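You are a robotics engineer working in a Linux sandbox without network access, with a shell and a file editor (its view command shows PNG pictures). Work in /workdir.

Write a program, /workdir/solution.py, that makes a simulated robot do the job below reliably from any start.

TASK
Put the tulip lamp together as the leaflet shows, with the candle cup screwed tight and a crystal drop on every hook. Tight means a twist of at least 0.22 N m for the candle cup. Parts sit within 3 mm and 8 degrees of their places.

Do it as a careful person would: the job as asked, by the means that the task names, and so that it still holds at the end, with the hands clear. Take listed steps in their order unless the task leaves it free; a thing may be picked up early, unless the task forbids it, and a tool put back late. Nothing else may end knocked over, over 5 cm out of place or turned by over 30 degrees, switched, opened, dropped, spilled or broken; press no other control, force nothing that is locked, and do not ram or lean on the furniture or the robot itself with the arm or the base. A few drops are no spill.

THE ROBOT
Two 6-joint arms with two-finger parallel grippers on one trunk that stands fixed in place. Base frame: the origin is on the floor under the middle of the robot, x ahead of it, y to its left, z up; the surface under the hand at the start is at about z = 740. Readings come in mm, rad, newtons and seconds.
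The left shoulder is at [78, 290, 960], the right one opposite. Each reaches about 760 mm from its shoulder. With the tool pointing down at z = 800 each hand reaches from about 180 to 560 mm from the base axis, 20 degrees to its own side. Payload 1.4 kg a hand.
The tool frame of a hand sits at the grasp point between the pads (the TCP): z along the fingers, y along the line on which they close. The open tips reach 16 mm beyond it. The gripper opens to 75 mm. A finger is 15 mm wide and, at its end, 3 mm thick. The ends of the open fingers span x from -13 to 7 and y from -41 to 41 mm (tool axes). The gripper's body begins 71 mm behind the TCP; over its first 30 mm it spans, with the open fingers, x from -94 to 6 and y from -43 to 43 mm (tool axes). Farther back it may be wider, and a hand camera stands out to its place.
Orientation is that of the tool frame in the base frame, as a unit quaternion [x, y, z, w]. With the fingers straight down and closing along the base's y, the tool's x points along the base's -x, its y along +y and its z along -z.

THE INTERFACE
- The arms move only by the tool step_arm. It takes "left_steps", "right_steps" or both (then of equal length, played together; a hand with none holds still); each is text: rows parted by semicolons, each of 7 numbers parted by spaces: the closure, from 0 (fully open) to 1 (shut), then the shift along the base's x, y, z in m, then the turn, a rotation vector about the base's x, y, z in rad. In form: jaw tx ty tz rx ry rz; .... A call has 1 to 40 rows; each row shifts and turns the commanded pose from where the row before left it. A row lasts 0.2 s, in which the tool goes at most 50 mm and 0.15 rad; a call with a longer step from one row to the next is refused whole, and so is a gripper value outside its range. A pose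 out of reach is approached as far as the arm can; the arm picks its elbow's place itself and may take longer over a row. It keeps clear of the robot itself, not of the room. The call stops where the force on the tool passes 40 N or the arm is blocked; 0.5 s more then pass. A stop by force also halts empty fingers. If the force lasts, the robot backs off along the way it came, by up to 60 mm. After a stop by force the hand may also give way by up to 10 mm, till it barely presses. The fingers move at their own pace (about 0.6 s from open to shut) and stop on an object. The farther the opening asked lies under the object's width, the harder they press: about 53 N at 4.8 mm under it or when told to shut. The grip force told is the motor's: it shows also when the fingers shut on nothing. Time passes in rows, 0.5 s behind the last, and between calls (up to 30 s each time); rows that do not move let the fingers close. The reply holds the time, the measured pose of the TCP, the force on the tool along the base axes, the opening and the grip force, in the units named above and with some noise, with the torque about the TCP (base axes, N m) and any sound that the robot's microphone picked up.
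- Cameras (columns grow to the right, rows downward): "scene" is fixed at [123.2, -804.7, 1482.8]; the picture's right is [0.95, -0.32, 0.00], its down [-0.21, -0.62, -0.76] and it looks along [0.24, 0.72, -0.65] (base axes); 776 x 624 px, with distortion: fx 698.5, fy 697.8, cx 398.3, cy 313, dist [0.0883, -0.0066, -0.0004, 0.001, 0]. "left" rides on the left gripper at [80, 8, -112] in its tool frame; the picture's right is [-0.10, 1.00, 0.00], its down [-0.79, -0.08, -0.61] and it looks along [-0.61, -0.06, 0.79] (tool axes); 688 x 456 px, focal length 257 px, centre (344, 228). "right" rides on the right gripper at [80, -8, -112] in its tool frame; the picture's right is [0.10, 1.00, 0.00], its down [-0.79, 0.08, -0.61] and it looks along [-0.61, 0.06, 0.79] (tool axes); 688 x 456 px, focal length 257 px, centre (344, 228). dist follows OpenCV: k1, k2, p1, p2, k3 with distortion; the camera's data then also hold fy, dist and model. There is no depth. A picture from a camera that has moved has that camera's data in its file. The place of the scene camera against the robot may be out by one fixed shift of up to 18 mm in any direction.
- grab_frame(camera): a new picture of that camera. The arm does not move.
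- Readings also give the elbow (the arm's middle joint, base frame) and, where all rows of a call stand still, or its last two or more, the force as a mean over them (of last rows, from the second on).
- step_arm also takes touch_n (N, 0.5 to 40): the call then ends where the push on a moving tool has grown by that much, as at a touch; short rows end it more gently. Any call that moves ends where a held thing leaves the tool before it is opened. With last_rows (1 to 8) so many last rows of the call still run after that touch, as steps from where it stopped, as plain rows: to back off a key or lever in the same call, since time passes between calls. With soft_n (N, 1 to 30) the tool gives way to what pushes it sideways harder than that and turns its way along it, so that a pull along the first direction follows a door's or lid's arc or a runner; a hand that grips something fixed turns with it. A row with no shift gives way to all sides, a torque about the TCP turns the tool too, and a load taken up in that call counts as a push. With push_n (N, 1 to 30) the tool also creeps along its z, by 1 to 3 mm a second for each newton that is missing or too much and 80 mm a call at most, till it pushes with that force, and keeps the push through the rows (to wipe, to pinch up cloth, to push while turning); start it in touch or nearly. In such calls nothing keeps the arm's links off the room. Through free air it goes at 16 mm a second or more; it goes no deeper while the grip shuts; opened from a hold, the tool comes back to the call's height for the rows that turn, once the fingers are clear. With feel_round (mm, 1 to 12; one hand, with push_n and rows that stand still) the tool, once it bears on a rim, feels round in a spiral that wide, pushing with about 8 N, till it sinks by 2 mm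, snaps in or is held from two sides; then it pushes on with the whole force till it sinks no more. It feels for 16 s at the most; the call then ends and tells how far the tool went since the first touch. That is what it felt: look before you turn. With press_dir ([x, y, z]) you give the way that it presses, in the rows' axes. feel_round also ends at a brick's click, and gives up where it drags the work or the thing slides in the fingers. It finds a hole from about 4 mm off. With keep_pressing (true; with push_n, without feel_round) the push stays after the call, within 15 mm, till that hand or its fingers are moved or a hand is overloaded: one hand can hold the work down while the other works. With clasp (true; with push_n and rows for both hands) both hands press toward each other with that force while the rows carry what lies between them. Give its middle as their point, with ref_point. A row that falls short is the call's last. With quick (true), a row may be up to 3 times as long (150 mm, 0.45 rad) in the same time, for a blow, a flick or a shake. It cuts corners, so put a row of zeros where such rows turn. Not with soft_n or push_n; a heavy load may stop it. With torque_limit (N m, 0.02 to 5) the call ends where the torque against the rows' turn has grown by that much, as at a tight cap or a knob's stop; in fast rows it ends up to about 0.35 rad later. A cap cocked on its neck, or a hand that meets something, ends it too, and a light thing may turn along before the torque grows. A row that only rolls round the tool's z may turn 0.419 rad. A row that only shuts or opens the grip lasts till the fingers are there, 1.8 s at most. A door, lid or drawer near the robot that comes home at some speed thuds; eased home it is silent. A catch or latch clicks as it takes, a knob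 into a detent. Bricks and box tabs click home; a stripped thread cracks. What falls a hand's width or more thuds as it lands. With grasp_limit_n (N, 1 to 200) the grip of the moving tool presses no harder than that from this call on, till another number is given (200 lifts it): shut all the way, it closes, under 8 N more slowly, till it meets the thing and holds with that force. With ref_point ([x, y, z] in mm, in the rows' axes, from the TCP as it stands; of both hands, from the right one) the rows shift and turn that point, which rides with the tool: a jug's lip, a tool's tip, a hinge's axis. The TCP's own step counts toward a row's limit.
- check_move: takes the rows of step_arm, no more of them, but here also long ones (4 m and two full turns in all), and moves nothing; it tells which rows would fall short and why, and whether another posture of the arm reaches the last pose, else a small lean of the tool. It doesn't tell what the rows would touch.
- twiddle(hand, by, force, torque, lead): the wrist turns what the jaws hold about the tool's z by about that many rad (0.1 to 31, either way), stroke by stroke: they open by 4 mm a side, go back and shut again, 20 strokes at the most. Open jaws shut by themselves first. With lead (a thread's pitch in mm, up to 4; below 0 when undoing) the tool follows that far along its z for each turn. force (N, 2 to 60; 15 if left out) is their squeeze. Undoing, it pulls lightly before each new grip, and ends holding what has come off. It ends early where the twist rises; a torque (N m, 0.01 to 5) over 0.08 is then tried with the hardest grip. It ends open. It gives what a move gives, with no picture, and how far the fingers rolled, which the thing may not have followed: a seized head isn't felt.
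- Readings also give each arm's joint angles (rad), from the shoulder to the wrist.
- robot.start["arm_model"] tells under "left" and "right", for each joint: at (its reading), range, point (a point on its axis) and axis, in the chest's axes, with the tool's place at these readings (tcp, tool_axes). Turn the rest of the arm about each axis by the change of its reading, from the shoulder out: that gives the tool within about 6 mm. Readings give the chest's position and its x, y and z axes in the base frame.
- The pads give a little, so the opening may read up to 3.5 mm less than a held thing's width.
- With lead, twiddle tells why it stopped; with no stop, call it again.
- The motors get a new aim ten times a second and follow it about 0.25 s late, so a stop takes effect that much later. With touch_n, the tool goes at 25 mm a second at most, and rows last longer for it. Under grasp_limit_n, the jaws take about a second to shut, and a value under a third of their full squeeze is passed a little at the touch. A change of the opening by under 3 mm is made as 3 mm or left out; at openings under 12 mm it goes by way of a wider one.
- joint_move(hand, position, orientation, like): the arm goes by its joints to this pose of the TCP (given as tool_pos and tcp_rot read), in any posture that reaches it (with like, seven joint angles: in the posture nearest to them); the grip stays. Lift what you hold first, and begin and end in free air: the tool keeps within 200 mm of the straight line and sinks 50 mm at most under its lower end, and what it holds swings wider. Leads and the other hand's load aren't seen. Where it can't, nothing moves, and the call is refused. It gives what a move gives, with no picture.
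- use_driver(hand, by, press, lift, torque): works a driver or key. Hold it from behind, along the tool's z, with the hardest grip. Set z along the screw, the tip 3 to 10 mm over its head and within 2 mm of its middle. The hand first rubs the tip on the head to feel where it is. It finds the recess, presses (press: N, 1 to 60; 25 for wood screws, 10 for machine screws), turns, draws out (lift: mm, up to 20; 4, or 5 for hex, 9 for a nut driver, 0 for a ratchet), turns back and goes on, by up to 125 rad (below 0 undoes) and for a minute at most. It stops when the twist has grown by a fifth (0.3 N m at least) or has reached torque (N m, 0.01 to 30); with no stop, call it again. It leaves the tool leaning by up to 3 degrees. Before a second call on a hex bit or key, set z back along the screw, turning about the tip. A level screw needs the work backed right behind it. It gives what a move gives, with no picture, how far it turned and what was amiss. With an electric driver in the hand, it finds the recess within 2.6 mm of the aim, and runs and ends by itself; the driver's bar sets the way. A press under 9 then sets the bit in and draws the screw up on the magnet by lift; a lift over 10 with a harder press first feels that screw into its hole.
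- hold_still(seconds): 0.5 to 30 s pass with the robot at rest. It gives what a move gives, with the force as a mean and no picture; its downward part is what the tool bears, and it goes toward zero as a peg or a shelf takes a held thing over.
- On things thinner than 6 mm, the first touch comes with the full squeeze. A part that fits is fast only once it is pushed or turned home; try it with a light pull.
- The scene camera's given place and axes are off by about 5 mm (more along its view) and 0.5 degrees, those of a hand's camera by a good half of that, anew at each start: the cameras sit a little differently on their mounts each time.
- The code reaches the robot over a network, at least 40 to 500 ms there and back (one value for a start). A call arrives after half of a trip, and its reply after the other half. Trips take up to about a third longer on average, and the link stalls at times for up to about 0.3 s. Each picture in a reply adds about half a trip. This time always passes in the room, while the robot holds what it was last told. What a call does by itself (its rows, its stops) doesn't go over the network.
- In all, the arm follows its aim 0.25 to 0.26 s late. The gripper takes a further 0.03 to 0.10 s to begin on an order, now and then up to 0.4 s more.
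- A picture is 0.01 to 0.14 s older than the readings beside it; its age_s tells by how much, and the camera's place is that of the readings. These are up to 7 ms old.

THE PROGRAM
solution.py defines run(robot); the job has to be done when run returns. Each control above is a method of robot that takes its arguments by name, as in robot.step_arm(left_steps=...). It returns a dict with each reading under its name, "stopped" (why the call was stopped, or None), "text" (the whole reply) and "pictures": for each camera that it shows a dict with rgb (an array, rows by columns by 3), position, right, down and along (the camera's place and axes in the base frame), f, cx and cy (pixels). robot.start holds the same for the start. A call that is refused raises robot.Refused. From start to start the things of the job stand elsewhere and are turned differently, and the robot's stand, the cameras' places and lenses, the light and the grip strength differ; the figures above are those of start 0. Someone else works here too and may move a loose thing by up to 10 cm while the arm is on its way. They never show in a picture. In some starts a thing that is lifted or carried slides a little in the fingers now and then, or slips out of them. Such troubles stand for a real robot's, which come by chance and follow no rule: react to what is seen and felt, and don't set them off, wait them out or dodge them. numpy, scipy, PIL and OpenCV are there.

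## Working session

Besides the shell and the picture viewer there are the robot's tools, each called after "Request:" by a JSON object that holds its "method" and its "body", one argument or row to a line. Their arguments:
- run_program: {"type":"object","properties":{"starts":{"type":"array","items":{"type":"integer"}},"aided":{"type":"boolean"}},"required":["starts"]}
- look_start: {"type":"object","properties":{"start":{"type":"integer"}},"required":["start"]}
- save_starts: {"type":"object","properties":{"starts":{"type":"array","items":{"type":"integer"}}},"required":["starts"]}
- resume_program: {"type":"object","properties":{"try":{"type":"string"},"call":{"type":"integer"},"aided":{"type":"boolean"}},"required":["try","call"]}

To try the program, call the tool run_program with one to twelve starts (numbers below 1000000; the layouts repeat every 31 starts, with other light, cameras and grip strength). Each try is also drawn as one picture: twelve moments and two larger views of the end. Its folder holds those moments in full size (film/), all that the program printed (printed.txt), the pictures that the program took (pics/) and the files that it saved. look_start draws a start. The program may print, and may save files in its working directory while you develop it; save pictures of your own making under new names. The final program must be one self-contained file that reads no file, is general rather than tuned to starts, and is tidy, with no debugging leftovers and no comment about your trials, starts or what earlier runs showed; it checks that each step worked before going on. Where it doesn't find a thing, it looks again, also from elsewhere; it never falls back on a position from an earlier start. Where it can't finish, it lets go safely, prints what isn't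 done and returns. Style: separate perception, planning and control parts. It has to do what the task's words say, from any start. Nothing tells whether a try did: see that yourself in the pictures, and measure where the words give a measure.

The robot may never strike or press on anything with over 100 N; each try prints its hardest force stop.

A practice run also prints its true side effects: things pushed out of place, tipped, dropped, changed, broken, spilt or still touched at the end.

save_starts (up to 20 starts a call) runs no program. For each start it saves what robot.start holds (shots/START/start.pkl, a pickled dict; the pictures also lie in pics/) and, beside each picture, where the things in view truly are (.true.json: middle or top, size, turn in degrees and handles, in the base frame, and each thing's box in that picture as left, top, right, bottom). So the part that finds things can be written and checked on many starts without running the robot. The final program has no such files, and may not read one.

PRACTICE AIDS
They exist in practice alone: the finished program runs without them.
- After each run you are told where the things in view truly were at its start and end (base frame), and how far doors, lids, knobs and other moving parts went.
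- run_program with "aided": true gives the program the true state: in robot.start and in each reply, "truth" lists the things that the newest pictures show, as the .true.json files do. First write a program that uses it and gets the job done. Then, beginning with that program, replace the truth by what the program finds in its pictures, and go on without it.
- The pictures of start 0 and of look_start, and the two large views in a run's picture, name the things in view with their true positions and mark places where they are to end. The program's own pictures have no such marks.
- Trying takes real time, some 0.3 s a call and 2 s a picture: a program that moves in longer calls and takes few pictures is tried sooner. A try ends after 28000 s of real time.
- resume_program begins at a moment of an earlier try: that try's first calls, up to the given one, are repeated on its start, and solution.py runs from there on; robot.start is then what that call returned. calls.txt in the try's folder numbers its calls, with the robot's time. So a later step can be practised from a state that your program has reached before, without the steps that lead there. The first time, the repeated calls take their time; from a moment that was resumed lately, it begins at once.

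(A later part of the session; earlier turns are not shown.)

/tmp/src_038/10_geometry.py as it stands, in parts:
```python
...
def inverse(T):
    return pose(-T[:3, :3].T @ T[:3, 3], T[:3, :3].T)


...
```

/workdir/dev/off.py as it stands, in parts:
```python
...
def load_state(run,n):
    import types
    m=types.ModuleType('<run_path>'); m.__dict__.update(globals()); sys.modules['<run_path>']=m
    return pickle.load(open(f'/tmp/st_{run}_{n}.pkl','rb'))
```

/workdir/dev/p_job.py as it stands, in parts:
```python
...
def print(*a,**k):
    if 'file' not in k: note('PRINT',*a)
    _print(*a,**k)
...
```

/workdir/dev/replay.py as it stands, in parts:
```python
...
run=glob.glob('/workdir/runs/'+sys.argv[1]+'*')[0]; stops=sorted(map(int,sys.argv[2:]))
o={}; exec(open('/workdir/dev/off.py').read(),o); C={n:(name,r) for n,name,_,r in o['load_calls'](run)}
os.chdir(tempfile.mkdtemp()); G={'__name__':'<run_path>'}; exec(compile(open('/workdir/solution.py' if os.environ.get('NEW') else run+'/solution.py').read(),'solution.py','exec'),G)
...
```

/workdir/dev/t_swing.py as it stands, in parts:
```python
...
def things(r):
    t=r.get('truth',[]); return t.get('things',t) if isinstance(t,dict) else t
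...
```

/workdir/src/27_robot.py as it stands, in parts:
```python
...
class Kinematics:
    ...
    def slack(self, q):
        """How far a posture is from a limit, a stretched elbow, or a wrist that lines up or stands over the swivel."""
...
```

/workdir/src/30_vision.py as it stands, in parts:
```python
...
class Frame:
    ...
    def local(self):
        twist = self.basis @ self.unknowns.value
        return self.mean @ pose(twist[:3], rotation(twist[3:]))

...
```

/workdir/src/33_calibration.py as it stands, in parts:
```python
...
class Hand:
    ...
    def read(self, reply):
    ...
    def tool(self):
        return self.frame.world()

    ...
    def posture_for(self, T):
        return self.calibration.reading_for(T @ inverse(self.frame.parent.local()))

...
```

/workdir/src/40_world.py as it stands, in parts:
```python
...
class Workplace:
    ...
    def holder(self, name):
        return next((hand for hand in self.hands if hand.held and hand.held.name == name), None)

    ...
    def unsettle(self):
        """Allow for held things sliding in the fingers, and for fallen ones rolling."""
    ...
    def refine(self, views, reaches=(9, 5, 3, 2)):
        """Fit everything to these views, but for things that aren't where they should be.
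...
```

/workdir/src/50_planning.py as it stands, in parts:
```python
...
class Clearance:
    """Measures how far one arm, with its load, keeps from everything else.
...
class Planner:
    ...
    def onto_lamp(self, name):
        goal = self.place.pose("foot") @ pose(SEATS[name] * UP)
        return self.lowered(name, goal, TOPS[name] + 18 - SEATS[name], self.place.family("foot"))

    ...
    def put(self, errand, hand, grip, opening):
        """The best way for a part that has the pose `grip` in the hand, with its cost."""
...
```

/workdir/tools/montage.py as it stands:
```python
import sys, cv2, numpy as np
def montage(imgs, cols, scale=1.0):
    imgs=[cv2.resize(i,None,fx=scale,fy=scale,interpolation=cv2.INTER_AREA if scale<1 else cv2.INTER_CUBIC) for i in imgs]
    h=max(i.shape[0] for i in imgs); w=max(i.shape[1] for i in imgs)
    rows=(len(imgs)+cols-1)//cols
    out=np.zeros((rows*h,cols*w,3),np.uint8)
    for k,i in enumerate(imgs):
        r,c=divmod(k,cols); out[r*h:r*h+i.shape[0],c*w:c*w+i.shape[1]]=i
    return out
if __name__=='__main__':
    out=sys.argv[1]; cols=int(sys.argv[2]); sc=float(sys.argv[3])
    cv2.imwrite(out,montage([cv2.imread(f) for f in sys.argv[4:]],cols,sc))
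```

Request:
{"method": "run_program", "body": {
  "starts": [250,251,252,254,257,258,259,263,271,261],
  "aided": true
}}

```text
start 250: the program ran to its end; ended at 1260 s after 494 calls; force stops 0; side effects: none; picture: runs/047_start250/film.png
truly, at the start (base frame, mm): lamp foot middle [336.0, -152.0, 816.0], turned -57.0 degrees; lamp stem middle [649.0, -91.0, 790.0], turned 166.0 degrees; drip dish middle [464.0, 61.0, 747.0], turned -152.0 degrees; crystal drop middle [500.0, -293.0, 782.0], turned -11.0 degrees; crystal drop middle [487.0, -361.0, 782.0], turned -11.0 degrees; crystal drop middle [474.0, -430.0, 782.0], turned -11.0 degrees; crystal drop middle [569.0, -306.0, 782.0], turned -11.0 degrees; crystal drop middle [556.0, -375.0, 782.0], turned -11.0 degrees; crystal drop middle [542.0, -444.0, 782.0], turned -11.0 degrees; stub candle middle [483.0, 244.0, 780.0], turned -136.0 degrees; tulip shade middle [615.0, 224.0, 801.0], turned 179.0 degrees; candle cup middle [602.0, 130.0, 760.0], turned -88.0 degrees; candle block middle [410.0, 290.0, 752.0], turned -90.0 degrees; prism rack middle [521.0, -368.0, 754.0], turned -101.0 degrees
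truly, at the end (base frame, mm): lamp foot middle [299.0, 109.0, 816.0], turned -134.0 degrees; lamp stem middle [299.0, 109.0, 820.0], turned 123.0 degrees; drip dish middle [298.0, 109.0, 877.0], turned 116.0 degrees; crystal drop middle [273.0, 161.0, 839.0], turned -63.0 degrees; crystal drop middle [330.0, 157.0, 839.0], turned -123.0 degrees; crystal drop middle [356.0, 105.0, 839.0], turned 177.0 degrees; crystal drop middle [324.0, 57.0, 839.0], turned 117.0 degrees; crystal drop middle [267.0, 61.0, 839.0], turned 58.0 degrees; tulip shade middle [300.0, 109.0, 964.0], turned 149.0 degrees; candle cup middle [299.0, 109.0, 900.0], turned 67.0 degrees; candle block middle [410.0, 290.0, 752.0], turned -90.0 degrees; prism rack middle [520.0, -368.0, 754.0], turned -101.0 degrees
The lamp is together.

start 251: the program ran to its end; ended at 1366 s after 606 calls; force stops 0; side effects: none; picture: runs/047_start251/film.png
truly, at the start (base frame, mm): lamp foot middle [481.0, -65.0, 816.0], turned -78.0 degrees; lamp stem middle [656.0, -22.0, 790.0], turned 131.0 degrees; drip dish middle [455.0, 140.0, 747.0], turned 60.0 degrees; crystal drop middle [426.0, -296.0, 782.0], turned 19.0 degrees; crystal drop middle [449.0, -362.0, 782.0], turned 19.0 degrees; crystal drop middle [471.0, -428.0, 782.0], turned 19.0 degrees; crystal drop middle [492.0, -273.0, 782.0], turned 19.0 degrees; crystal drop middle [515.0, -339.0, 782.0], turned 19.0 degrees; crystal drop middle [538.0, -405.0, 782.0], turned 19.0 degrees; stub candle middle [661.0, 170.0, 780.0], turned -17.0 degrees; tulip shade middle [658.0, 261.0, 801.0], turned 162.0 degrees; candle cup middle [418.0, 368.0, 760.0], turned 74.0 degrees; candle block middle [510.0, 340.0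, 752.0], turned -90.0 degrees; prism rack middle [482.0, -350.0, 754.0], turned -71.0 degrees
truly, at the end (base frame, mm): lamp foot middle [451.0, -9.0, 816.0], turned -86.0 degrees; lamp stem middle [451.0, -9.0, 820.0], turned 111.0 degrees; drip dish middle [451.0, -9.0, 877.0], turned -16.0 degrees; crystal drop middle [465.0, -65.0, 839.0], turned 107.0 degrees; crystal drop middle [507.0, -25.0, 839.0], turned 168.0 degrees; crystal drop middle [493.0, 31.0, 839.0], turned -132.0 degrees; crystal drop middle [437.0, 47.0, 839.0], turned -73.0 degrees; crystal drop middle [396.0, 7.0, 839.0], turned -13.0 degrees; crystal drop middle [409.0, -49.0, 839.0], turned 43.0 degrees; stub candle middle [451.0, -9.0, 943.0], turned -74.0 degrees; tulip shade middle [452.0, -9.0, 964.0], turned 134.0 degrees; candle cup middle [451.0, -9.0, 900.0], turned -21.0 degrees; prism rack middle [482.0, -350.0, 754.0], turned -71.0 degrees; candle block middle [510.0, 340.0, 752.0], turned -90.0 degrees
Trouble: the shade has to be taken anew
Trouble: the shade has to be taken anew
Trouble: the shade has to be taken anew
Trouble: the shade has to be taken anew
Trouble: the shade has to be taken anew
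The lamp is together.

start 252: the program ran to its end; ended at 1170 s after 458 calls; force stops 0; side effects: none; picture: runs/047_start252/film.png
truly, at the start (base frame, mm): lamp foot middle [522.0, -60.0, 816.0], turned 98.0 degrees; lamp stem middle [626.0, 98.0, 790.0], turned -160.0 degrees; drip dish middle [345.0, 48.0, 747.0], turned -45.0 degrees; crystal drop middle [384.0, -223.0, 782.0], turned 5.0 degrees; crystal drop middle [390.0, -293.0, 782.0], turned 5.0 degrees; crystal drop middle [397.0, -363.0, 782.0], turned 5.0 degrees; crystal drop middle [454.0, -217.0, 782.0], turned 5.0 degrees; crystal drop middle [460.0, -287.0, 782.0], turned 5.0 degrees; crystal drop middle [467.0, -356.0, 782.0], turned 5.0 degrees; stub candle middle [542.0, 113.0, 780.0], turned 4.0 degrees; tulip shade middle [385.0, 250.0, 801.0], turned -48.0 degrees; candle cup middle [354.0, 388.0, 760.0], turned 20.0 degrees; prism rack middle [425.0, -290.0, 754.0], turned -85.0 degrees; candle block middle [460.0, 390.0, 752.0], turned -90.0 degrees
truly, at the end (base frame, mm): lamp foot middle [442.0, -72.0, 816.0], turned 114.0 degrees; lamp stem middle [442.0, -73.0, 820.0], turned -168.0 degrees; drip dish middle [442.0, -73.0, 877.0], turned -26.0 degrees; crystal drop middle [490.0, -40.0, 839.0], turned -146.0 degrees; crystal drop middle [437.0, -15.0, 839.0], turned -84.0 degrees; crystal drop middle [494.0, -98.0, 839.0], turned 155.0 degrees; crystal drop middle [393.0, -105.0, 839.0], turned 34.0 degrees; crystal drop middle [389.0, -48.0, 839.0], turned -27.0 degrees; crystal drop middle [446.0, -130.0, 839.0], turned 94.0 degrees; stub candle middle [442.0, -72.0, 943.0], turned -30.0 degrees; tulip shade middle [441.0, -71.0, 964.0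], turned -96.0 degrees; candle cup middle [442.0, -72.0, 900.0], turned 16.0 degrees; prism rack middle [425.0, -290.0, 754.0], turned -85.0 degrees; candle block middle [460.0, 390.0, 752.0], turned -90.0 degrees
The lamp is together.

start 254: the program ran to its end; ended at 1061 s after 449 calls; force stops 0; side effects: none; picture: runs/047_start254/film.png
truly, at the start (base frame, mm): lamp foot middle [476.0, -161.0, 816.0], turned 98.0 degrees; lamp stem middle [570.0, 323.0, 790.0], turned 8.0 degrees; drip dish middle [397.0, 86.0, 747.0], turned 156.0 degrees; crystal drop middle [325.0, -330.0, 782.0], turned 31.0 degrees; crystal drop middle [362.0, -390.0, 782.0], turned 31.0 degrees; crystal drop middle [398.0, -450.0, 782.0], turned 31.0 degrees; crystal drop middle [385.0, -294.0, 782.0], turned 31.0 degrees; crystal drop middle [421.0, -354.0, 782.0], turned 31.0 degrees; crystal drop middle [458.0, -414.0, 782.0], turned 31.0 degrees; stub candle middle [339.0, 264.0, 780.0], turned 106.0 degrees; tulip shade middle [599.0, 166.0, 801.0], turned -70.0 degrees; candle cup middle [563.0, 406.0, 760.0], turned 28.0 degrees; prism rack middle [391.0, -372.0, 754.0], turned -59.0 degrees; candle block middle [460.0, 290.0, 752.0], turned -90.0 degrees
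truly, at the end (base frame, mm): lamp foot middle [458.0, -55.0, 816.0], turned 137.0 degrees; lamp stem middle [459.0, -55.0, 820.0], turned -28.0 degrees; drip dish middle [458.0, -54.0, 877.0], turned 140.0 degrees; crystal drop middle [513.0, -35.0, 839.0], turned -158.0 degrees; crystal drop middle [469.0, 3.0, 839.0], turned -98.0 degrees; crystal drop middle [404.0, -74.0, 839.0], turned 25.0 degrees; crystal drop middle [502.0, -93.0, 839.0], turned 142.0 degrees; crystal drop middle [449.0, -112.0, 839.0], turned 79.0 degrees; crystal drop middle [415.0, -16.0, 839.0], turned -41.0 degrees; stub candle middle [458.0, -55.0, 943.0], turned 65.0 degrees; tulip shade middle [458.0, -57.0, 964.0], turned -57.0 degrees; candle cup middle [458.0, -55.0, 900.0], turned -35.0 degrees; prism rack middle [390.0, -371.0, 754.0], turned -59.0 degrees; candle block middle [460.0, 290.0, 752.0], turned -90.0 degrees
The lamp is together.

start 257: the program ran to its end; ended at 1292 s after 512 calls; force stops 0; side effects: none; picture: runs/047_start257/film.png
truly, at the start (base frame, mm): lamp foot middle [660.0, 134.0, 816.0], turned 143.0 degrees; lamp stem middle [580.0, -64.0, 790.0], turned 144.0 degrees; drip dish middle [441.0, 47.0, 747.0], turned 126.0 degrees; crystal drop middle [389.0, -169.0, 782.0], turned 5.0 degrees; crystal drop middle [395.0, -239.0, 782.0], turned 5.0 degrees; crystal drop middle [401.0, -309.0, 782.0], turned 5.0 degrees; crystal drop middle [459.0, -163.0, 782.0], turned 5.0 degrees; crystal drop middle [465.0, -233.0, 782.0], turned 5.0 degrees; crystal drop middle [471.0, -303.0, 782.0], turned 5.0 degrees; stub candle middle [507.0, 255.0, 780.0], turned 172.0 degrees; tulip shade middle [391.0, 246.0, 801.0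], turned -164.0 degrees; candle cup middle [389.0, 353.0, 760.0], turned 53.0 degrees; prism rack middle [430.0, -236.0, 754.0], turned -85.0 degrees; candle block middle [510.0, 440.0, 752.0], turned -90.0 degrees
truly, at the end (base frame, mm): lamp foot middle [499.0, 191.0, 816.0], turned 90.0 degrees; lamp stem middle [500.0, 190.0, 820.0], turned 115.0 degrees; drip dish middle [500.0, 190.0, 877.0], turned 91.0 degrees; crystal drop middle [550.0, 162.0, 839.0], turned 151.0 degrees; crystal drop middle [549.0, 221.0, 839.0], turned -145.0 degrees; crystal drop middle [499.0, 248.0, 839.0], turned -87.0 degrees; crystal drop middle [449.0, 218.0, 839.0], turned -28.0 degrees; crystal drop middle [450.0, 160.0, 839.0], turned 32.0 degrees; crystal drop middle [501.0, 132.0, 839.0], turned 91.0 degrees; stub candle middle [499.0, 191.0, 943.0], turned -108.0 degrees; tulip shade middle [500.0, 190.0, 964.0], turned -175.0 degrees; candle cup middle [499.0, 191.0, 900.0], turned 149.0 degrees; prism rack middle [430.0, -236.0, 754.0], turned -85.0 degrees; candle block middle [510.0, 440.0, 752.0], turned -90.0 degrees
Trouble: the candle is out of reach
The lamp is together.

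start 258: the program ran to its end; ended at 1120 s after 480 calls; force stops 0; side effects: none; picture: runs/047_start258/film.png
truly, at the start (base frame, mm): lamp foot middle [516.0, -18.0, 816.0], turned -152.0 degrees; lamp stem middle [720.0, 92.0, 790.0], turned -56.0 degrees; drip dish middle [325.0, -97.0, 747.0], turned 27.0 degrees; crystal drop middle [477.0, -262.0, 782.0], turned 12.0 degrees; crystal drop middle [492.0, -331.0, 782.0], turned 12.0 degrees; crystal drop middle [506.0, -399.0, 782.0], turned 12.0 degrees; crystal drop middle [546.0, -248.0, 782.0], turned 12.0 degrees; crystal drop middle [560.0, -317.0, 782.0], turned 12.0 degrees; crystal drop middle [575.0, -385.0, 782.0], turned 12.0 degrees; stub candle middle [344.0, 414.0, 780.0], turned 177.0 degrees; tulip shade middle [522.0, 144.0, 801.0], turned 77.0 degrees; candle cup middle [417.0, 228.0, 760.0], turned -84.0 degrees; candle block middle [460.0, 340.0, 752.0], turned -90.0 degrees; prism rack middle [526.0, -324.0, 754.0], turned -78.0 degrees
truly, at the end (base frame, mm): lamp foot middle [327.0, 112.0, 816.0], turned 104.0 degrees; lamp stem middle [327.0, 111.0, 820.0], turned 155.0 degrees; drip dish middle [327.0, 112.0, 877.0], turned -103.0 degrees; crystal drop middle [369.0, 73.0, 839.0], turned 138.0 degrees; crystal drop middle [382.0, 129.0, 839.0], turned -161.0 degrees; crystal drop middle [340.0, 168.0, 839.0], turned -100.0 degrees; crystal drop middle [284.0, 151.0, 839.0], turned -41.0 degrees; crystal drop middle [271.0, 95.0, 839.0], turned 17.0 degrees; crystal drop middle [314.0, 55.0, 839.0], turned 77.0 degrees; stub candle middle [327.0, 112.0, 943.0], turned 80.0 degrees; tulip shade middle [328.0, 111.0, 964.0], turned 78.0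 degrees; candle cup middle [327.0, 112.0, 900.0], turned 137.0 degrees; candle block middle [460.0, 340.0, 752.0], turned -90.0 degrees; prism rack middle [525.0, -323.0, 754.0], turned -78.0 degrees
The lamp is together.

start 259: the program ran to its end; ended at 1317 s after 499 calls; force stops 0; side effects: none; picture: runs/047_start259/film.png
truly, at the start (base frame, mm): lamp foot middle [609.0, -151.0, 816.0], turned 56.0 degrees; lamp stem middle [468.0, -45.0, 790.0], turned 162.0 degrees; drip dish middle [339.0, 147.0, 747.0], turned 144.0 degrees; crystal drop middle [406.0, -151.0, 782.0], turned 0.0 degrees; crystal drop middle [405.0, -222.0, 782.0], turned 0.0 degrees; crystal drop middle [405.0, -292.0, 782.0], turned 0.0 degrees; crystal drop middle [476.0, -152.0, 782.0], turned 0.0 degrees; crystal drop middle [475.0, -222.0, 782.0], turned 0.0 degrees; crystal drop middle [475.0, -292.0, 782.0], turned 0.0 degrees; stub candle middle [686.0, 76.0, 780.0], turned 127.0 degrees; tulip shade middle [597.0, 35.0, 801.0], turned -155.0 degrees; candle cup middle [378.0, 439.0, 760.0], turned -106.0 degrees; prism rack middle [440.0, -222.0, 754.0], turned -90.0 degrees
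truly, at the end (base frame, mm): lamp foot middle [400.0, 24.0, 816.0], turned -22.0 degrees; lamp stem middle [401.0, 24.0, 820.0], turned 60.0 degrees; drip dish middle [401.0, 24.0, 877.0], turned -4.0 degrees; crystal drop middle [434.0, 72.0, 839.0], turned -124.0 degrees; crystal drop middle [459.0, 20.0, 839.0], turned 177.0 degrees; crystal drop middle [426.0, -28.0, 839.0], turned 118.0 degrees; crystal drop middle [368.0, -24.0, 839.0], turned 56.0 degrees; crystal drop middle [343.0, 28.0, 839.0], turned -3.0 degrees; crystal drop middle [376.0, 76.0, 839.0], turned -63.0 degrees; stub candle middle [400.0, 24.0, 943.0], turned 112.0 degrees; tulip shade middle [400.0, 25.0, 964.0], turned 153.0 degrees; candle cup middle [400.0, 24.0, 900.0], turned 97.0 degrees; candle block middle [460.0, 440.0, 752.0], turned -90.0 degrees; prism rack middle [440.0, -221.0, 754.0], turned -90.0 degrees
The lamp is together.

start 263: the program ran to its end; ended at 1449 s after 682 calls; force stops 0; side effects: none; picture: runs/047_start263/film.png
truly, at the start (base frame, mm): lamp foot middle [668.0, 19.0, 816.0], turned 140.0 degrees; lamp stem middle [524.0, -138.0, 790.0], turned 111.0 degrees; drip dish middle [386.0, -85.0, 747.0], turned 144.0 degrees; crystal drop middle [373.0, -283.0, 782.0], turned 23.0 degrees; crystal drop middle [401.0, -347.0, 782.0], turned 23.0 degrees; crystal drop middle [428.0, -412.0, 782.0], turned 23.0 degrees; crystal drop middle [438.0, -255.0, 782.0], turned 23.0 degrees; crystal drop middle [465.0, -320.0, 782.0], turned 23.0 degrees; crystal drop middle [493.0, -384.0, 782.0], turned 23.0 degrees; stub candle middle [510.0, -6.0, 780.0], turned 20.0 degrees; tulip shade middle [395.0, 264.0, 801.0],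 turned -57.0 degrees; candle cup middle [457.0, 92.0, 760.0], turned 97.0 degrees; prism rack middle [433.0, -333.0, 754.0], turned -67.0 degrees; candle block middle [510.0, 340.0, 752.0], turned -90.0 degrees
truly, at the end (base frame, mm): lamp foot middle [532.0, 239.0, 816.0], turned 18.0 degrees; lamp stem middle [532.0, 239.0, 820.0], turned 28.0 degrees; drip dish middle [532.0, 239.0, 877.0], turned 56.0 degrees; crystal drop middle [558.0, 188.0, 839.0], turned 118.0 degrees; crystal drop middle [590.0, 235.0, 839.0], turned 178.0 degrees; crystal drop middle [506.0, 291.0, 839.0], turned -62.0 degrees; crystal drop middle [474.0, 243.0, 839.0], turned -1.0 degrees; crystal drop middle [500.0, 191.0, 839.0], turned 58.0 degrees; tulip shade middle [533.0, 239.0, 964.0], turned 85.0 degrees; candle cup middle [532.0, 239.0, 900.0], turned -111.0 degrees; prism rack middle [433.0, -333.0, 754.0], turned -67.0 degrees; candle block middle [510.0, 340.0, 752.0], turned -90.0 degrees
Trouble: the drop 4 isn't where it was
Trouble: the shade has to be taken anew
Trouble: the shade has to be taken anew
Trouble: the shade has to be taken anew
Trouble: the shade has to be taken anew
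The lamp is together.

start 271: the program ran to its end; ended at 1131 s after 453 calls; force stops 0; side effects: none; picture: runs/047_start271/film.png
truly, at the start (base frame, mm): lamp foot middle [419.0, -108.0, 816.0], turned 91.0 degrees; lamp stem middle [303.0, -118.0, 790.0], turned 118.0 degrees; drip dish middle [376.0, 60.0, 747.0], turned 83.0 degrees; crystal drop middle [386.0, -245.0, 782.0], turned 8.0 degrees; crystal drop middle [396.0, -314.0, 782.0], turned 8.0 degrees; crystal drop middle [405.0, -384.0, 782.0], turned 8.0 degrees; crystal drop middle [456.0, -236.0, 782.0], turned 8.0 degrees; crystal drop middle [465.0, -305.0, 782.0], turned 8.0 degrees; crystal drop middle [475.0, -374.0, 782.0], turned 8.0 degrees; stub candle middle [221.0, -116.0, 780.0], turned 167.0 degrees; tulip shade middle [538.0, 163.0, 801.0], turned -33.0 degrees; candle cup middle [216.0, 216.0, 760.0], turned 1.0 degrees; prism rack middle [430.0, -310.0, 754.0], turned -82.0 degrees; candle block middle [360.0, 290.0, 752.0], turned -90.0 degrees; leaflet middle [644.0, -379.0, 873.0], turned -91.0 degrees
truly, at the end (base frame, mm): lamp foot middle [469.0, -55.0, 816.0], turned 123.0 degrees; lamp stem middle [469.0, -55.0, 820.0], turned -168.0 degrees; drip dish middle [469.0, -55.0, 877.0], turned 82.0 degrees; crystal drop middle [523.0, -34.0, 839.0], turned -158.0 degrees; crystal drop middle [477.0, 2.0, 839.0], turned -97.0 degrees; crystal drop middle [514.0, -91.0, 839.0], turned 141.0 degrees; crystal drop middle [423.0, -19.0, 839.0], turned -38.0 degrees; crystal drop middle [415.0, -77.0, 839.0], turned 22.0 degrees; crystal drop middle [462.0, -113.0, 839.0], turned 81.0 degrees; stub candle middle [469.0, -55.0, 943.0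], turned -81.0 degrees; tulip shade middle [470.0, -55.0, 964.0], turned -35.0 degrees; candle cup middle [469.0, -55.0, 900.0], turned -51.0 degrees; candle block middle [360.0, 290.0, 752.0], turned -90.0 degrees; prism rack middle [430.0, -310.0, 754.0], turned -82.0 degrees; leaflet middle [644.0, -379.0, 873.0], turned -91.0 degrees
The lamp is together.

start 261: the program ran to its end; ended at 1214 s after 502 calls; force stops 0; side effects: none; picture: runs/047_start261/film.png
truly, at the start (base frame, mm): lamp foot middle [762.0, -322.0, 816.0], turned -99.0 degrees; lamp stem middle [744.0, -202.0, 790.0], turned -5.0 degrees; drip dish middle [698.0, -21.0, 747.0], turned -21.0 degrees; crystal drop middle [497.0, -250.0, 782.0], turned -2.0 degrees; crystal drop middle [494.0, -320.0, 782.0], turned -2.0 degrees; crystal drop middle [492.0, -390.0, 782.0], turned -2.0 degrees; crystal drop middle [567.0, -252.0, 782.0], turned -2.0 degrees; crystal drop middle [564.0, -322.0, 782.0], turned -2.0 degrees; crystal drop middle [561.0, -392.0, 782.0], turned -2.0 degrees; stub candle middle [531.0, 323.0, 780.0], turned 12.0 degrees; tulip shade middle [536.0, 88.0, 801.0], turned -71.0 degrees; candle cup middle [482.0, -72.0, 760.0], turned 148.0 degrees; prism rack middle [529.0, -321.0, 754.0], turned -92.0 degrees
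truly, at the end (base frame, mm): lamp foot middle [477.0, 234.0, 816.0], turned -91.0 degrees; lamp stem middle [477.0, 234.0, 820.0], turned -36.0 degrees; drip dish middle [477.0, 234.0, 877.0], turned -49.0 degrees; crystal drop middle [439.0, 278.0, 839.0], turned -48.0 degrees; crystal drop middle [515.0, 189.0, 839.0], turned 132.0 degrees; crystal drop middle [534.0, 244.0, 839.0], turned -168.0 degrees; crystal drop middle [420.0, 223.0, 839.0], turned 10.0 degrees; crystal drop middle [458.0, 179.0, 839.0], turned 70.0 degrees; stub candle middle [478.0, 234.0, 943.0], turned 84.0 degrees; tulip shade middle [479.0, 234.0, 964.0], turned -69.0 degrees; candle cup middle [477.0, 234.0, 900.0], turned 105.0 degrees; prism rack middle [528.0, -320.0, 754.0], turned -92.0 degrees; candle block middle [610.0, 290.0, 752.0], turned -90.0 degrees
Trouble: the right arm was stopped on its way
The lamp is together.
```

```bash
cd /workdir; cat tools/endstate; for r in 250 263; do tools/endstate 047_start$r; done; grep -c BESIDE runs/047*/log.txt; grep -h "BESIDE\|UNFORESEEN" runs/047*/log.txt | cut -c1-120; W=230 tools/lg 047_start251 1000 | sed -n '/fit shade/,$p' | grep -v "follow L\|follow R" | cut -c1-170 | head -70
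```

```text
#!/usr/bin/env python3
"endstate RUNPREFIX: from the truth of aided runs, the last seen place of each part against the foot; troubles"
import sys,glob,pickle,re,numpy as np
for run in sorted(glob.glob('/workdir/runs/'+sys.argv[1]+'*')):
    last={}; drops={}; n=0; foot=None
    try:
        f=open(run+'/calls.pkl','rb')
        while 1:
            n,name,a,r=pickle.load(f)
            if name!='grab_frame': continue
            t=r.get('truth',[]); t=t.get('things',t) if isinstance(t,dict) else t
            for x in t:
                if x['name']=='lamp foot': foot=x
            D=[x for x in t if x['name']=='drip dish']
            for x in t:
                d=np.array(x['centre'])-(foot['centre'][:2]+[0] if foot else 0)
                if x['name']=='crystal drop':
                    if D and abs(d[2]-839)<4: drops[round(((np.degrees(np.arctan2(d[1],d[0])))%360)/20)]=(n,round(float(np.hypot(*d[:2]))))
                else: last[x['name']]=(n,d,x['tilt'])
    except (EOFError,FileNotFoundError): pass
    s=' '.join('%s:%.0f/%.0f/%d'%(k.split()[1],np.hypot(*v[1][:2]),v[1][2],v[2]) for k,v in last.items() if k in('lamp stem','drip dish','candle cup','stub candle','tulip shade'))
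    late=sorted(v[1] for v in drops.values() if v[0]>n-45)
    log=open(run+'/log.txt').read()
    print(run.split('/')[-1],log.strip().split('\n')[-1][:18],s,'drops',late)
    print('    ',' | '.join(m.group(1)+' '+m.group(2) for m in re.finditer(r'^ *(\d+).*PRINT (.*)',log,re.M)), '| RETURNED'*('RETURNED' in log), '| CRASH'*('Traceback' in log))
047_start250  494  1260s  415c  stem:0/820/0 dish:1/877/0 candle:1/943/0 shade:1/964/0 cup:0/900/0 drops [57, 57, 58, 58, 58, 58]
     490 The lamp is together.  
047_start263  682  1448s  362c  stem:0/820/0 dish:0/877/0 candle:0/943/0 shade:1/964/0 cup:0/900/0 drops [57, 58, 58, 58, 58, 59]
     216 Trouble: the drop 4 isn't where it was | 544 Trouble: the shade has to be taken anew | 580 Trouble: the shade has to be taken anew | 608 Trouble: the shade has to be taken anew | 635 Trouble: the shade has to be taken anew | 678 The lamp is together.  
runs/047_start250/log.txt:0
runs/047_start251/log.txt:0
runs/047_start252/log.txt:0
runs/047_start254/log.txt:0
runs/047_start257/log.txt:0
runs/047_start258/log.txt:0
runs/047_start259/log.txt:0
runs/047_start261/log.txt:0
runs/047_start263/log.txt:0
runs/047_start271/log.txt:0
 428  1000s  316c fit shade
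 428  1000s  316c  bring shade
 428  1000s  316c   make_handy shade
 428  1000s  317c   pick_up shade
 428  1000s  317c    approach shade Pick(left,tilt34,az-49) [..1]
 431  1008s  318c     look L fo:59/646 sh:63/297 di:64/418 dr6:30/25 ho:65/347 | candle[ -0.1   0.  162.5] lean0.7 TRUE c[0. 0.] z163.0 t0 ft0 
 433  1011s  318c     look L fo:63/498 sh:57/350 di:67/384 ra:31/46 ho:66/345 | candle[ -0.1   0.1 162.5] lean0.7 TRUE c[0. 0.] z163.0 t0 ft0 
 435  1014s  318c     trim L 0.56
 438  1017s  319c     search_in_hand INHAND shade False 0.52
 438  1017s  319c    look L fo:63/513 sh:51/341 di:67/388 ho:68/336 | shade[202.7 277.3  25.6] lean3.1 TRUE c[201. 274.] z20.0 t3 ft0
 438  1017s  319c   put_aside L
 438  1017s  319c    set_down shade L
 440  1022s  320c      search_in_hand INHAND shade False 0.52
 440  1022s  320c     look L fo:63/674 sh:52/340 di:63/447 ho:64/434 | shade[ 15.6 204.5  26.9] lean0.7 TRUE c[ 17. 204.] z25.0 t0 ft0
 442  1027s  320c     let_go L None [..6]
 446  1031s  320c     look L fo:67/399 sh:61/324 di:74/187 ho:74/187 | candle[ -0.1   0.1 162.4] lean0.7 TRUE c[0. 0.] z163.0 t0 ft0 
 446  1031s  320c   !! bring the shade has to be taken anew
 446  1031s  320c  !! fit the shade has to be taken anew
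 446  1031s  320c PRINT Trouble: the shade has to be taken anew
 446  1031s  320c recover shade
 446  1031s  320c  back_out
 448  1034s  321c  seek shade
 449  1038s  322c   park R
 453  1041s  325c   relocate shade True [455. 194. 740.]
 453  1041s  326c  seek foot
 458  1054s  335c   relocate foot True [440.  -8. 740.]
 458  1054s  336c fit shade
 458  1054s  336c  bring shade
 458  1054s  336c   make_handy shade
 458  1054s  338c   pick_up shade
 458  1054s  339c    approach shade Pick(right,tilt34,az-49) [..1]
 459  1067s  339c     park L [..18]
 462  1075s  340c     look R fo:73/1068 sh:60/306 di:76/628 cu:66/165 dr1:74/187 dr6:85/233 ho:79/527 | candle[ -0.4   0.2 162.3] lean0.5 TRUE c[0. 0.] z163.0 t0 ft0 
 464  1078s  340c     look R fo:73/942 sh:55/354 di:74/677 dr1:76/213 dr6:77/255 ho:76/580 | candle[ -0.4   0.2 162.3] lean0.5 TRUE c[0. 0.] z163.0 t0 ft0 
 466  1081s  340c     trim R 1.60
 469  1085s  341c     search_in_hand INHAND shade False 0.47
 469  1085s  341c    look R fo:72/848 sh:46/339 di:74/599 dr1:77/202 dr6:72/228 ho:75/526 | shade[ 16.  207.7  37.4] lean3.4 TRUE c[ 14. 206.] z34.0 t4 ft0
 469  1085s  341c   put_aside R
 469  1085s  341c    set_down shade R
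 472  1099s  343c      search_in_hand INHAND shade False 0.52
 472  1099s  343c     look R fo:71/559 sh:52/341 di:72/427 ra:80/159 dr3:79/190 ho:75/353 | shade[  -4.9 -161.    27.1] lean1.0 TRUE c[  -3. -159.] z25.0 t1 ft0
 474  1104s  343c     let_go R None [..6]
 478  1108s  343c     look R fo:68/639 sh:60/330 di:70/464 ra:78/153 dr3:75/166 ho:74/375 | candle[ -0.4   0.2 162.2] lean0.5 TRUE c[0. 0.] z163.0 t0 ft0 
 478  1108s  343c   !! bring the shade has to be taken anew
 478  1108s  343c  !! fit the shade has to be taken anew
 478  1108s  343c PRINT Trouble: the shade has to be taken anew
 478  1108s  343c recover shade
 478  1108s  343c  back_out
 480  1111s  343c  seek shade
 480  1111s  344c   park L
 484  1117s  347c   relocate shade True [ 438. -164.  740.]
 484  1117s  348c  seek foot
 489  1130s  357c   relocate foot True [440.  -9. 740.]
 489  1130s  359c fit shade
 489  1130s  359c  bring shade
 489  1130s  359c   make_handy shade
 489  1130s  360c   pick_up shade
 489  1130s  361c    approach shade Pick(right,tilt34,az-49) [..1]
 492  1145s  362c     look R fo:74/919 sh:59/308 di:76/654 ra:79/153 dr3:78/165 dr4:79/160 ho:78/542 | candle[ -0.8   0.4 162.3] lean0.3 TRUE c[0. 0.] z163.0 t0 ft0 
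 494  1148s  362c     look R fo:74/832 sh:56/353 di:75/620 dr3:82/184 dr4:76/166 ho:78/525 | candle[ -0.8   0.4 162.3] lean0.3 TRUE c[0. 0.] z163.0 t0 ft0 
 496  1152s  362c     trim R 1.11
 499  1155s  363c     search_in_hand INHAND shade False 0.55
 499  1155s  363c    look R fo:74/840 sh:54/340 di:76/608 dr3:79/179 ho:78/501 | shade[ -10.  -149.6   27.8] lean3.7 TRUE c[ -10. -151.] z22.0 t5 ft0
 499  1155s  363c   put_aside R
 499  1155s  363c    set_down shade R
 501  1158s  364c      search_in_hand INHAND shade False 0.50
 501  1158s  364c     look R fo:70/572 sh:49/343 di:73/426 ra:82/159 dr3:79/176 ho:76/347 | shade[  -4.9 -158.1   26.3] lean1.0 TRUE c[  -3. -156.] z24.0 t1 ft0
 503  1163s  364c     let_go R None [..6]
 507  1167s  364c     look R fo:67/636 sh:60/331 di:69/460 ra:81/153 dr3:74/170 ho:71/371 | candle[ -0.8   0.4 162.2] lean0.3 TRUE c[0. 0.] z163.0 t0 ft0 
 507  1167s  364c   !! bring the shade has to be taken anew
```

```bash
cd /workdir && python3 dev/replay.py 047_start251 438 469 499 | tail -3; grep -n "look . .*shade\[" runs/047_start263/log.txt | cut -c1-40 | head -30; cat > dev/t_anew.py <<'E'
import sys,time
exec(open('/workdir/dev/off.py').read())
for n in map(int,sys.argv[2:]):
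    A,V=load_state(sys.argv[1],n); place=A.place; P=A.planner
    place.unsettle(); place.refine(V[-1:])
    hand=place.holder('shade'); grip=hand.held.frame.local()
    ideal=inverse(hand.hold.tool)
    print(n,hand.name,'tool in part: actual',inverse(grip)[:3,3].round(1),'ideal',hand.hold.tool[:3,3].round(1), 'r',np.hypot(*inverse(grip)[:2,3]).round(1),np.hypot(*hand.hold.tool[:2,3]).round(1),'up in tool',grip[:3,2].round(3),ideal[:3,2].round(3))
    E=P.onto_lamp('shade')
    for label,g in (('actual',grip),('ideal',ideal)):
        load, back = (place.things['shade'].shape, g), inverse(g)
        C=Clearance(place, hand, hand.hold.opening, load, met=E.met, grazed=["table"], absent=['shade'])
        out=[]
        for k,way in enumerate(E.ways):
            qs=[hand.posture_for(T@back) for T in (way.goal,way.start)]
            sl=[hand.kinematics.slack(q) for q in qs]
            if min(sl)>0.0: out.append(f'{k}:{sl[0]:.2f}/{sl[1]:.2f} g{C(qs[0]):.1f}/{C(qs[1]):.1f}')
        print('  ',label,P.put(E,hand,g,hand.hold.opening)[0],*out,sep=' | ')
E
python3 dev/t_anew.py 047_start251 438 469 499
```

```text
saved
681: 535  1155s  274c    look L fo:65/46
688: 538  1164s  275c     look L sh:53/3
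736: 570  1233s  296c    look L sh:83/21
738: 572  1235s  297c    look L sh:86/21
742: 574  1242s  297c     look L sh:86/2
782: 600  1297s  316c    look L fo:68/99
787: 602  1300s  317c     look L fo:67/9
824: 627  1347s  336c    look L fo:64/80
829: 629  1349s  337c     look L fo:69/9
868: 656  1398s  355c    look L fo:63/80
438 left tool in part: actual [ 40.   11.8 122.4] ideal [-42.3   5.1 122.4] r 41.7 42.6 up in tool [-0.39  0.34 -0.86] [-0.39  0.41 -0.83]
   | actual | inf
   | ideal | 1.1984936728775029 | 12:0.51/0.09 g30.0/30.0 | 13:0.51/0.12 g30.0/30.0 | 14:0.48/0.08 g30.0/30.0
469 right tool in part: actual [-25.8  33.8 123.5] ideal [-42.3   5.1 122.4] r 42.6 42.6 up in tool [-0.35  0.35 -0.87] [-0.39  0.41 -0.83]
   | actual | inf
   | ideal | 0.8099049105971297 | 18:0.51/0.00 g30.0/30.0 | 19:0.54/0.12 g30.0/30.0 | 20:0.55/0.19 g30.0/30.0 | 21:0.54/0.21 g30.0/30.0 | 22:0.51/0.17 g30.0/30.0 | 23:0.47/0.07 g30.0/30.0Traceback (most recent call last):
  File "/workdir/dev/t_anew.py", line 4, in <module>
    A,V=load_state(sys.argv[1],n); place=A.place; P=A.planner
        ~~~~~~~~~~^^^^^^^^^^^^^^^
  File "<string>", line 85, in load_state
FileNotFoundError: [Errno 2] No such file or directory: '/tmp/st_047_start251_499.pkl'
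```

```bash
cd /workdir && cat src/25_parts.py | cut -c1-150; sed -n '/def turned/,/^$/p' src/10_geometry.py; W=230 tools/lg 047_start257 1000 | sed -n '/fit candle/,/fit shade/p' | grep -v "follow L\|follow R" | cut -c1-170 | head -60;  W=230 tools/lg 047_start261 1000 | grep -B14 -A12 "PRINT Trouble" | cut -c1-230
```

```text
FOOT_PROFILE = [(0, 0, RED, 0), (54, 0, RED, 0), (58.3, 4, BRASS, 0), (56.3, 6.9, RED, 1), (44, 13, RED, 0),
                (30, 18, BRASS, 1), (15, 25, BRASS, 0), (3.9, 27, PLAIN, 0), (3.9, 150.3, PLAIN, 0),
                (2.7, 151.7, PLAIN, 0), (0, 151.7, PLAIN, 0)]
STEM_HALF = [(5.4, 0), (13.6, 0), (13.6, 6.5), (9.8, 13.2), (15.6, 27.5), (18.2, 39)]
STEM_PROFILE = ([(r, z, RED, 0) for r, z in STEM_HALF + [(19, 50)]]
                + [(r, 100 - z, RED, r < 6) for r, z in STEM_HALF[::-1]] + [(5.4, 0, RED, 0)])
DISH_PROFILE = [(4.2, 0, BRASS, 0), (20, 0, BRASS, 0), (38, 3.5, BRASS, 0), (46, 10.3, BRASS, 0), (47.3, 14, BRASS, 0),
                (30, 4, BRASS, 0), (16, 3, BRASS, 0), (16, 10, BRASS, 1), (4.2, 10, BRASS, 1), (4.2, 0, BRASS, 0)]
CUP_PROFILE = [(0, 0, BRASS, 0), (13, 0, BRASS, 0), (13, 18, BRASS, 0), (27.2, 19.2, BRASS, 0),
               (27.5, 36.3, BRASS, 0), (23.5, 35.7, BRASS, 1), (23.5, 23, BRASS, 0), (13.5, 23, BRASS, 0),
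               (13.6, 40.4, BRASS, 1), (10.3, 39.9, BRASS, 1), (10.3, 23, BRASS, 0), (0, 23, BRASS, 0)]
CANDLE_PROFILE = [(0, 0, WAX, 0), (10, 0, WAX, 0), (10, 72, WAX, 0), (2.5, 80, WAX, 0), (0, 80, WAX, 0)]
SHADE_PROFILE = [(20, 0, RED, 0), (22, 0, RED, 0), (22, 16.5, RED, 0), (32.4, 30, RED, 0), (39, 45, PLAIN, 0),
                 (40, 57, PLAIN, 0), (38.5, 68, RED, 0), (33.2, 97, RED, 0), (35.5, 108, PLAIN, 0), (43.3, 118.5, BRASS, 1),
                 (45, 119.4, BRASS, 0), (45, 121, BRASS, 0), (43.3, 121.8, BRASS, 0), (41.2, 120.9, RED, 1),
                 (31, 97.5, RED, 0), (37, 55, RED, 0), (20, 18, RED, 0), (20, 0, RED, 0)]
DROP_PROFILES = [[(0, 0), (8, 12), (8, 44), (2.9, 52)], [(2.9, 52), (5.8, 55.5), (2.4, 60)]]     # prism and bead
HOOK = np.array([(49.5, 7.5), (58.0, 2.0), (70.0, 10.5)])      # root, valley and tip, as (r, z) of the dish
EYE_HEIGHT, EYE_RADIUS = 66.8, 7.0
EYE_PLAY = 3.3                                                 # how far the eye's middle hangs under a hook's valley
RACK_HEIGHT = 28.0
SHADE_LIP, SHADE_FLARE = (39.0, 115.0), 24 * DEG               # (r, z) of the flared lip, and its lean


def hook_paths(hook):
    return [[level(k * 60 * DEG) * r + UP * z for r, z in hook] for k in range(6)]


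def faceted(profile):
    return Block([level(k * 45 * DEG) * r + UP * z for r, z in profile for k in range(8 if r else 1)], GLASS)


def eye_path(height, radius):
    return [[(0, radius * np.sin(a), height + radius * np.cos(a)) for a in (np.arange(9) + 0.5) * 45 * DEG]]


SHAPES = {
    "foot": Shape(Lathe(FOOT_PROFILE)),
    "stem": Shape(Lathe(STEM_PROFILE)),
    "dish": Shape(Lathe(DISH_PROFILE), Wires(hook_paths(HOOK), 1.2, BRASS)),
    "cup": Shape(Lathe(CUP_PROFILE)),
    "candle": Shape(Lathe(CANDLE_PROFILE)),
    "shade": Shape(Lathe(SHADE_PROFILE)),
    "drop": Shape(*map(faceted, DROP_PROFILES), Wires(eye_path(EYE_HEIGHT, EYE_RADIUS), 1.0, BRASS)),
    "rack": Shape(box((-65, -105, 0), (65, 105, RACK_HEIGHT), BEECH)),
    "block": Shape(box((-30, -30, 0), (30, 30, 25), BEECH)),
    "leaflet": Shape(slab([(-96, 4), (-93, 2), (45, 265), (48, 263)], 210, PALE),
                     slab([(-80, 0), (96, 0), (48, 240)], 150, PLAIN), spacing=25.0),
}
RACK_HOLES = [(x, y, 5.0) for x in (-35, 35) for y in (-70, 0, 70)]


MASSES = {"foot": 0.7, "stem": 0.08, "dish": 0.06, "cup": 0.05, "candle": 0.02, "shade": 0.06, "drop": 0.015}    # kg
ROD_TOP = 151.7
SEATS = {"stem": 30.0, "dish": 130.0, "cup": 140.0, "candle": 163.0, "shade": 163.0}     # heights on the foot
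# The heights on the foot at which a part's lower end is clear of the lamp, and at which it begins to fit.
TOPS = {"stem": ROD_TOP, "dish": ROD_TOP, "cup": ROD_TOP, "candle": SEATS["cup"] + 40, "shade": SEATS["candle"] + 82}
ENTRIES = dict(TOPS, shade=SEATS["cup"] + 36)
THREAD_START = 143.5

# The tilts, in degrees, at which a part can come to rest when it has fallen over.
FALLEN = {"stem": [90], "cup": [90, 52, 180], "candle": [90], "shade": [88, 180], "drop": [90]}


def kind_of(name):
    return name.split()[0]


def rest_tilt(name, T):
    """Of the tilts at which a thing can rest, the one nearest to this pose's."""
    return min([0] + FALLEN.get(kind_of(name), []), key=lambda tilt: abs(tilt * DEG - lean(T)))


def resting(kind, tilt):
    """The pose of a thing that rests on the origin, tilted toward x. A drop lies on one of its facets."""
    shape, R = SHAPES[kind], rotation([0, tilt * DEG, 0]) @ rotation(UP * (kind == "drop") * 22.5 * DEG)
    return pose(-(R @ shape.middle) * (1, 1, 0) - (shape.cloud @ R[2]).min() * UP, R) if tilt else np.eye(4)
def turned(T, vector, about):
    """The pose turned by a rotation vector round a point."""
    R = rotation(vector)
    return pose(about + R @ (T[:3, 3] - about), R @ T[:3, :3])

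 413  1057s  304c fit candle
 413  1057s  304c  bring candle
 413  1057s  304c   make_handy candle
 413  1057s  307c    !! make_handy the candle is out of reach
 413  1057s  307c   !! bring the candle is out of reach
 413  1057s  307c  !! fit the candle is out of reach
 413  1057s  307c PRINT Trouble: the candle is out of reach
 413  1057s  307c recover candle
 413  1057s  307c  back_out
 416  1068s  307c  seek candle
 420  1073s  311c   relocate candle False [504. 259. 740.]
 420  1073s  311c   views_from [..4]
 420  1073s  311c    park R
 429  1095s  311c    park L
 438  1109s  325c   relocate candle True [504. 259. 740.]
 438  1109s  328c  seek foot
 439  1132s  329c   park R
 442  1132s  335c   relocate foot True [495. 192. 740.]
 442  1132s  336c fit candle
 442  1132s  336c  bring candle
 442  1132s  336c   make_handy candle
 442  1132s  337c   pick_up candle
 442  1132s  338c    approach candle Pick(left,tilt45,az0) [..1]
 445  1153s  339c     look L fo:60/668 sh:81/167 di:76/340 dr1:78/215 ho:76/287 
 447  1156s  340c     look L fo:51/578 sh:70/179 di:59/294 st:12/39 dr1:64/248 ho:63/266 
 449  1161s  340c     trim L 1.17
 452  1167s  341c    look L fo:63/646 sh:66/245 di:71/356 st:18/11 ca:79/87 ho:71/346 | candle[ 5.1 67.6 33.3] lean1.0 TRUE c[ 6. 68.] z32.0 t2 ft0
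 453  1177s  342c   watch L [..4] Way0.0
 454  1182s  343c  enter candle L -2.27
 456  1182s  344c   look LR fo:77/987 di:75/563 cu:79/410 ca:60/124 dr1:18/13 ho:75/390 | candle[  3.7   0.3 198.8] lean0.4 TRUE c[ 4. -1.] z199.0 t1 ft0
 459  1186s  345c   look LR fo:74/1009 di:73/599 cu:76/396 ca:62/124 dr1:21/13 ho:76/393 | candle[  1.2  -0.  188.2] lean0.4 TRUE c[ 2. -1.] z188.0 t1 ft0
 464  1196s  345c   trim L 0.47
 466  1196s  346c   look LR fo:74/996 di:74/587 cu:76/396 ca:63/124 dr1:13/13 ho:75/382 | candle[  0.3  -1.1 187.8] lean1.0 TRUE c[ 2. -2.] z187.0 t1 ft0
 467  1200s  346c   trim L 0.24
 469  1200s  348c   look LR fo:74/993 di:74/586 cu:75/394 ca:61/124 dr1:20/13 ho:76/379 | candle[  0.5   0.4 187.6] lean1.0 TRUE c[ 2. -1.] z187.0 t1 ft0
 470  1204s  348c   trim L 0.25
 473  1206s  348c   look LR fo:75/1076 di:75/679 cu:75/384 ca:60/82 ho:78/441 | candle[ -1.1   1.1 172.4] lean3.4 TRUE c[2. 0.] z171.0 t3 ft0
 474  1210s  348c  let_go L foot [..6]
 479  1215s  349c  look LR fo:74/1342 di:74/851 cu:72/356 ho:78/593 | candle[ -0.1   1.  162.4] lean0.3 TRUE c[0. 0.] z163.0 t0 ft0 
 479  1215s  349c fit shade
  92   217s   78c   follow R miss[-6.5 -2.9 -9.9] q[ 4  0 11 27 -2  2] F[ 1  1 -1] 
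  94   217s   78c  look LR fo:50/562 sh:47/156 st:56/242 | stem[-0.3  1.  28.7] lean0.1 TRUE c[-1.  1.] z30.0 t0 ft0
  94   217s   78c fit dish
  94   217s   78c  bring dish
  94   217s   78c   make_handy dish
  94   217s   79c    pick_up dish [..8]
  94   217s   79c     approach dish Pick(right,tilt40,az0) [..1]
  96   224s   80c REPLY step_arm stopped in row 6 (right hand): the held thing left the tool; the commanded pose is now the measured one | right joints allow a turn about the tool's z of: [2.094, -2.094] stopped in row 6 (right ha
  97   225s   80c      follow R miss[ 114.  -244.4 -188.9] q[-478  369 -249  411 -260 -314] F[0 1 0] stopped in row 6 (right hand): the held thing left the tool; the commanded pose is now the measured one
  97   225s   80c      !! approach the right arm was stopped on its way
  97   225s   80c     !! pick_up the right arm was stopped on its way
  97   225s   80c    !! make_handy the right arm was stopped on its way
  97   225s   80c   !! bring the right arm was stopped on its way
  97   225s   80c  !! fit the right arm was stopped on its way
  97   225s   80c PRINT Trouble: the right arm was stopped on its way
  97   225s   80c recover dish
  97   225s   80c  back_out
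  98   226s   80c  seek dish
  99   229s   80c   follow R miss[-4.2  4.  -5.8] q[  8  20 -22  27  -2   0] F[ 1  0 -1] 
 102   229s   81c   relocate foot True [483. 223. 740.]
 102   229s   82c   relocate dish True [693. -19. 740.]
 102   229s   83c  seek foot
 103   237s   83c   follow L miss[ 1.5 -1.5  1. ] q[ 6  0 -3 -2  1 -5] F[0 1 0] 
 104   240s   83c   follow R miss[-0.6 -8.3 -3. ] q[-10  -3  10  17  -1  -1] F[1 1 0] 
 107   240s   85c   relocate foot True [482. 223. 740.]
 107   240s   86c fit dish
 107   240s   86c  bring dish
```

```bash
cd /workdir && grep -n "" runs/047_start261/log.txt | awk '$2>=84 && $2<=97' | cut -c1-200 | grep -v nudge; cat tools/ev; tools/ev 047_start261 88 10
```

```text
110:  85   204s   77c   trim R 0.17
111:  86   206s   77c   follow R miss[ 0.1 -0.6  5.5] q[ -1 -12   8  -4  -1  -1] bias[ -5  -5  -8 -19   0   0] load[52 34 15  0] F[-4 -6 -4] 
112:  88   206s   78c   look LR fo:66/310 sh:57/165 st:60/255 | stem[ -0.2  -0.8 138.4] lean1.6 TRUE c[1. 0.] z139.0 t2 ft0
113:  89   212s   78c  follow R miss[ 0.9 -1.5 -3. ] q[ -1   1  12 -16   3  -4] bias[ -5  -5  -8 -19   0   0] load[53 34 15  0] F[-1 -1  1] 
114:  89   212s   78c  let_go R foot [..6]
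115:  90   213s   78c   jaws R (68,) -> 67.9
116:  92   217s   78c   follow R miss[-6.5 -2.9 -9.9] q[ 4  0 11 27 -2  2] bias[ -5  -5  -4 -13   0   0] load[0 0 0 0] F[ 1  1 -1] 
117:  94   217s   78c  look LR fo:50/562 sh:47/156 st:56/242 | stem[-0.3  1.  28.7] lean0.1 TRUE c[-1.  1.] z30.0 t0 ft0
118:  94   217s   78c fit dish
119:  94   217s   78c  bring dish
120:  94   217s   78c   make_handy dish
121:  94   217s   79c    pick_up dish [..8]
122:  94   217s   79c     approach dish Pick(right,tilt40,az0) [..1]
123:  95   221s   79c      jaws R (24,) -> 26.9
124:  96   224s   80c REPLY step_arm stopped in row 6 (right hand): the held thing left the tool; the commanded pose is now the measured one | right joints allow a turn about the tool's z of: [2.094, 
125:  97   225s   80c      follow R miss[ 114.  -244.4 -188.9] q[-478  369 -249  411 -260 -314] bias[ -5  -5  -4 -13   0   0] load[0 0 0 0] F[0 1 0] stopped in row 6 (right hand): the held thing left 
126:  97   225s   80c      !! approach the right arm was stopped on its way
127:  97   225s   80c     !! pick_up the right arm was stopped on its way
128:  97   225s   80c    !! make_handy the right arm was stopped on its way
129:  97   225s   80c   !! bring the right arm was stopped on its way
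130:  97   225s   80c  !! fit the right arm was stopped on its way
131:  97   225s   80c PRINT Trouble: the right arm was stopped on its way
132:  97   225s   80c recover dish
133:  97   225s   80c  back_out
#!/bin/bash
# ev run fromcall count: events without the small moves
awk -v n=$2 '$1+0>=n' /workdir/runs/$1*/log.txt | grep -v -e nudge -e ' follow ' -e jaws -e ' park ' -e 'trim' -e '!! \(bring\|fit\|hang\|pick_up\|recover\)' -e back_out -e 'search foot True' -e 'seek foot' -e 'relocate foot True' -e ' bring ' | sed "s/ | \(stem\|cup\|candle\)\[ *-\?0\.[0-9] .*//; s/| drop . eye r5[678].*//; s/ \+[0-9]\+s \+[0-9]\+c//" | head -$3 | cut -c1-${W:-200}
  88   look LR fo:66/310 sh:57/165 st:60/255
  89  let_go R foot [..6]
  94  look LR fo:50/562 sh:47/156 st:56/242
  94 fit dish
  94   make_handy dish
  94    pick_up dish [..8]
  94     approach dish Pick(right,tilt40,az0) [..1]
  96 REPLY step_arm stopped in row 6 (right hand): the held thing left the tool; the commanded pose is now the measured one | right joints allow a turn about the tool's z of: [2.094, -2.094] stopped i
  97      !! approach the right arm was stopped on its way
  97    !! make_handy the right arm was stopped on its way
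```

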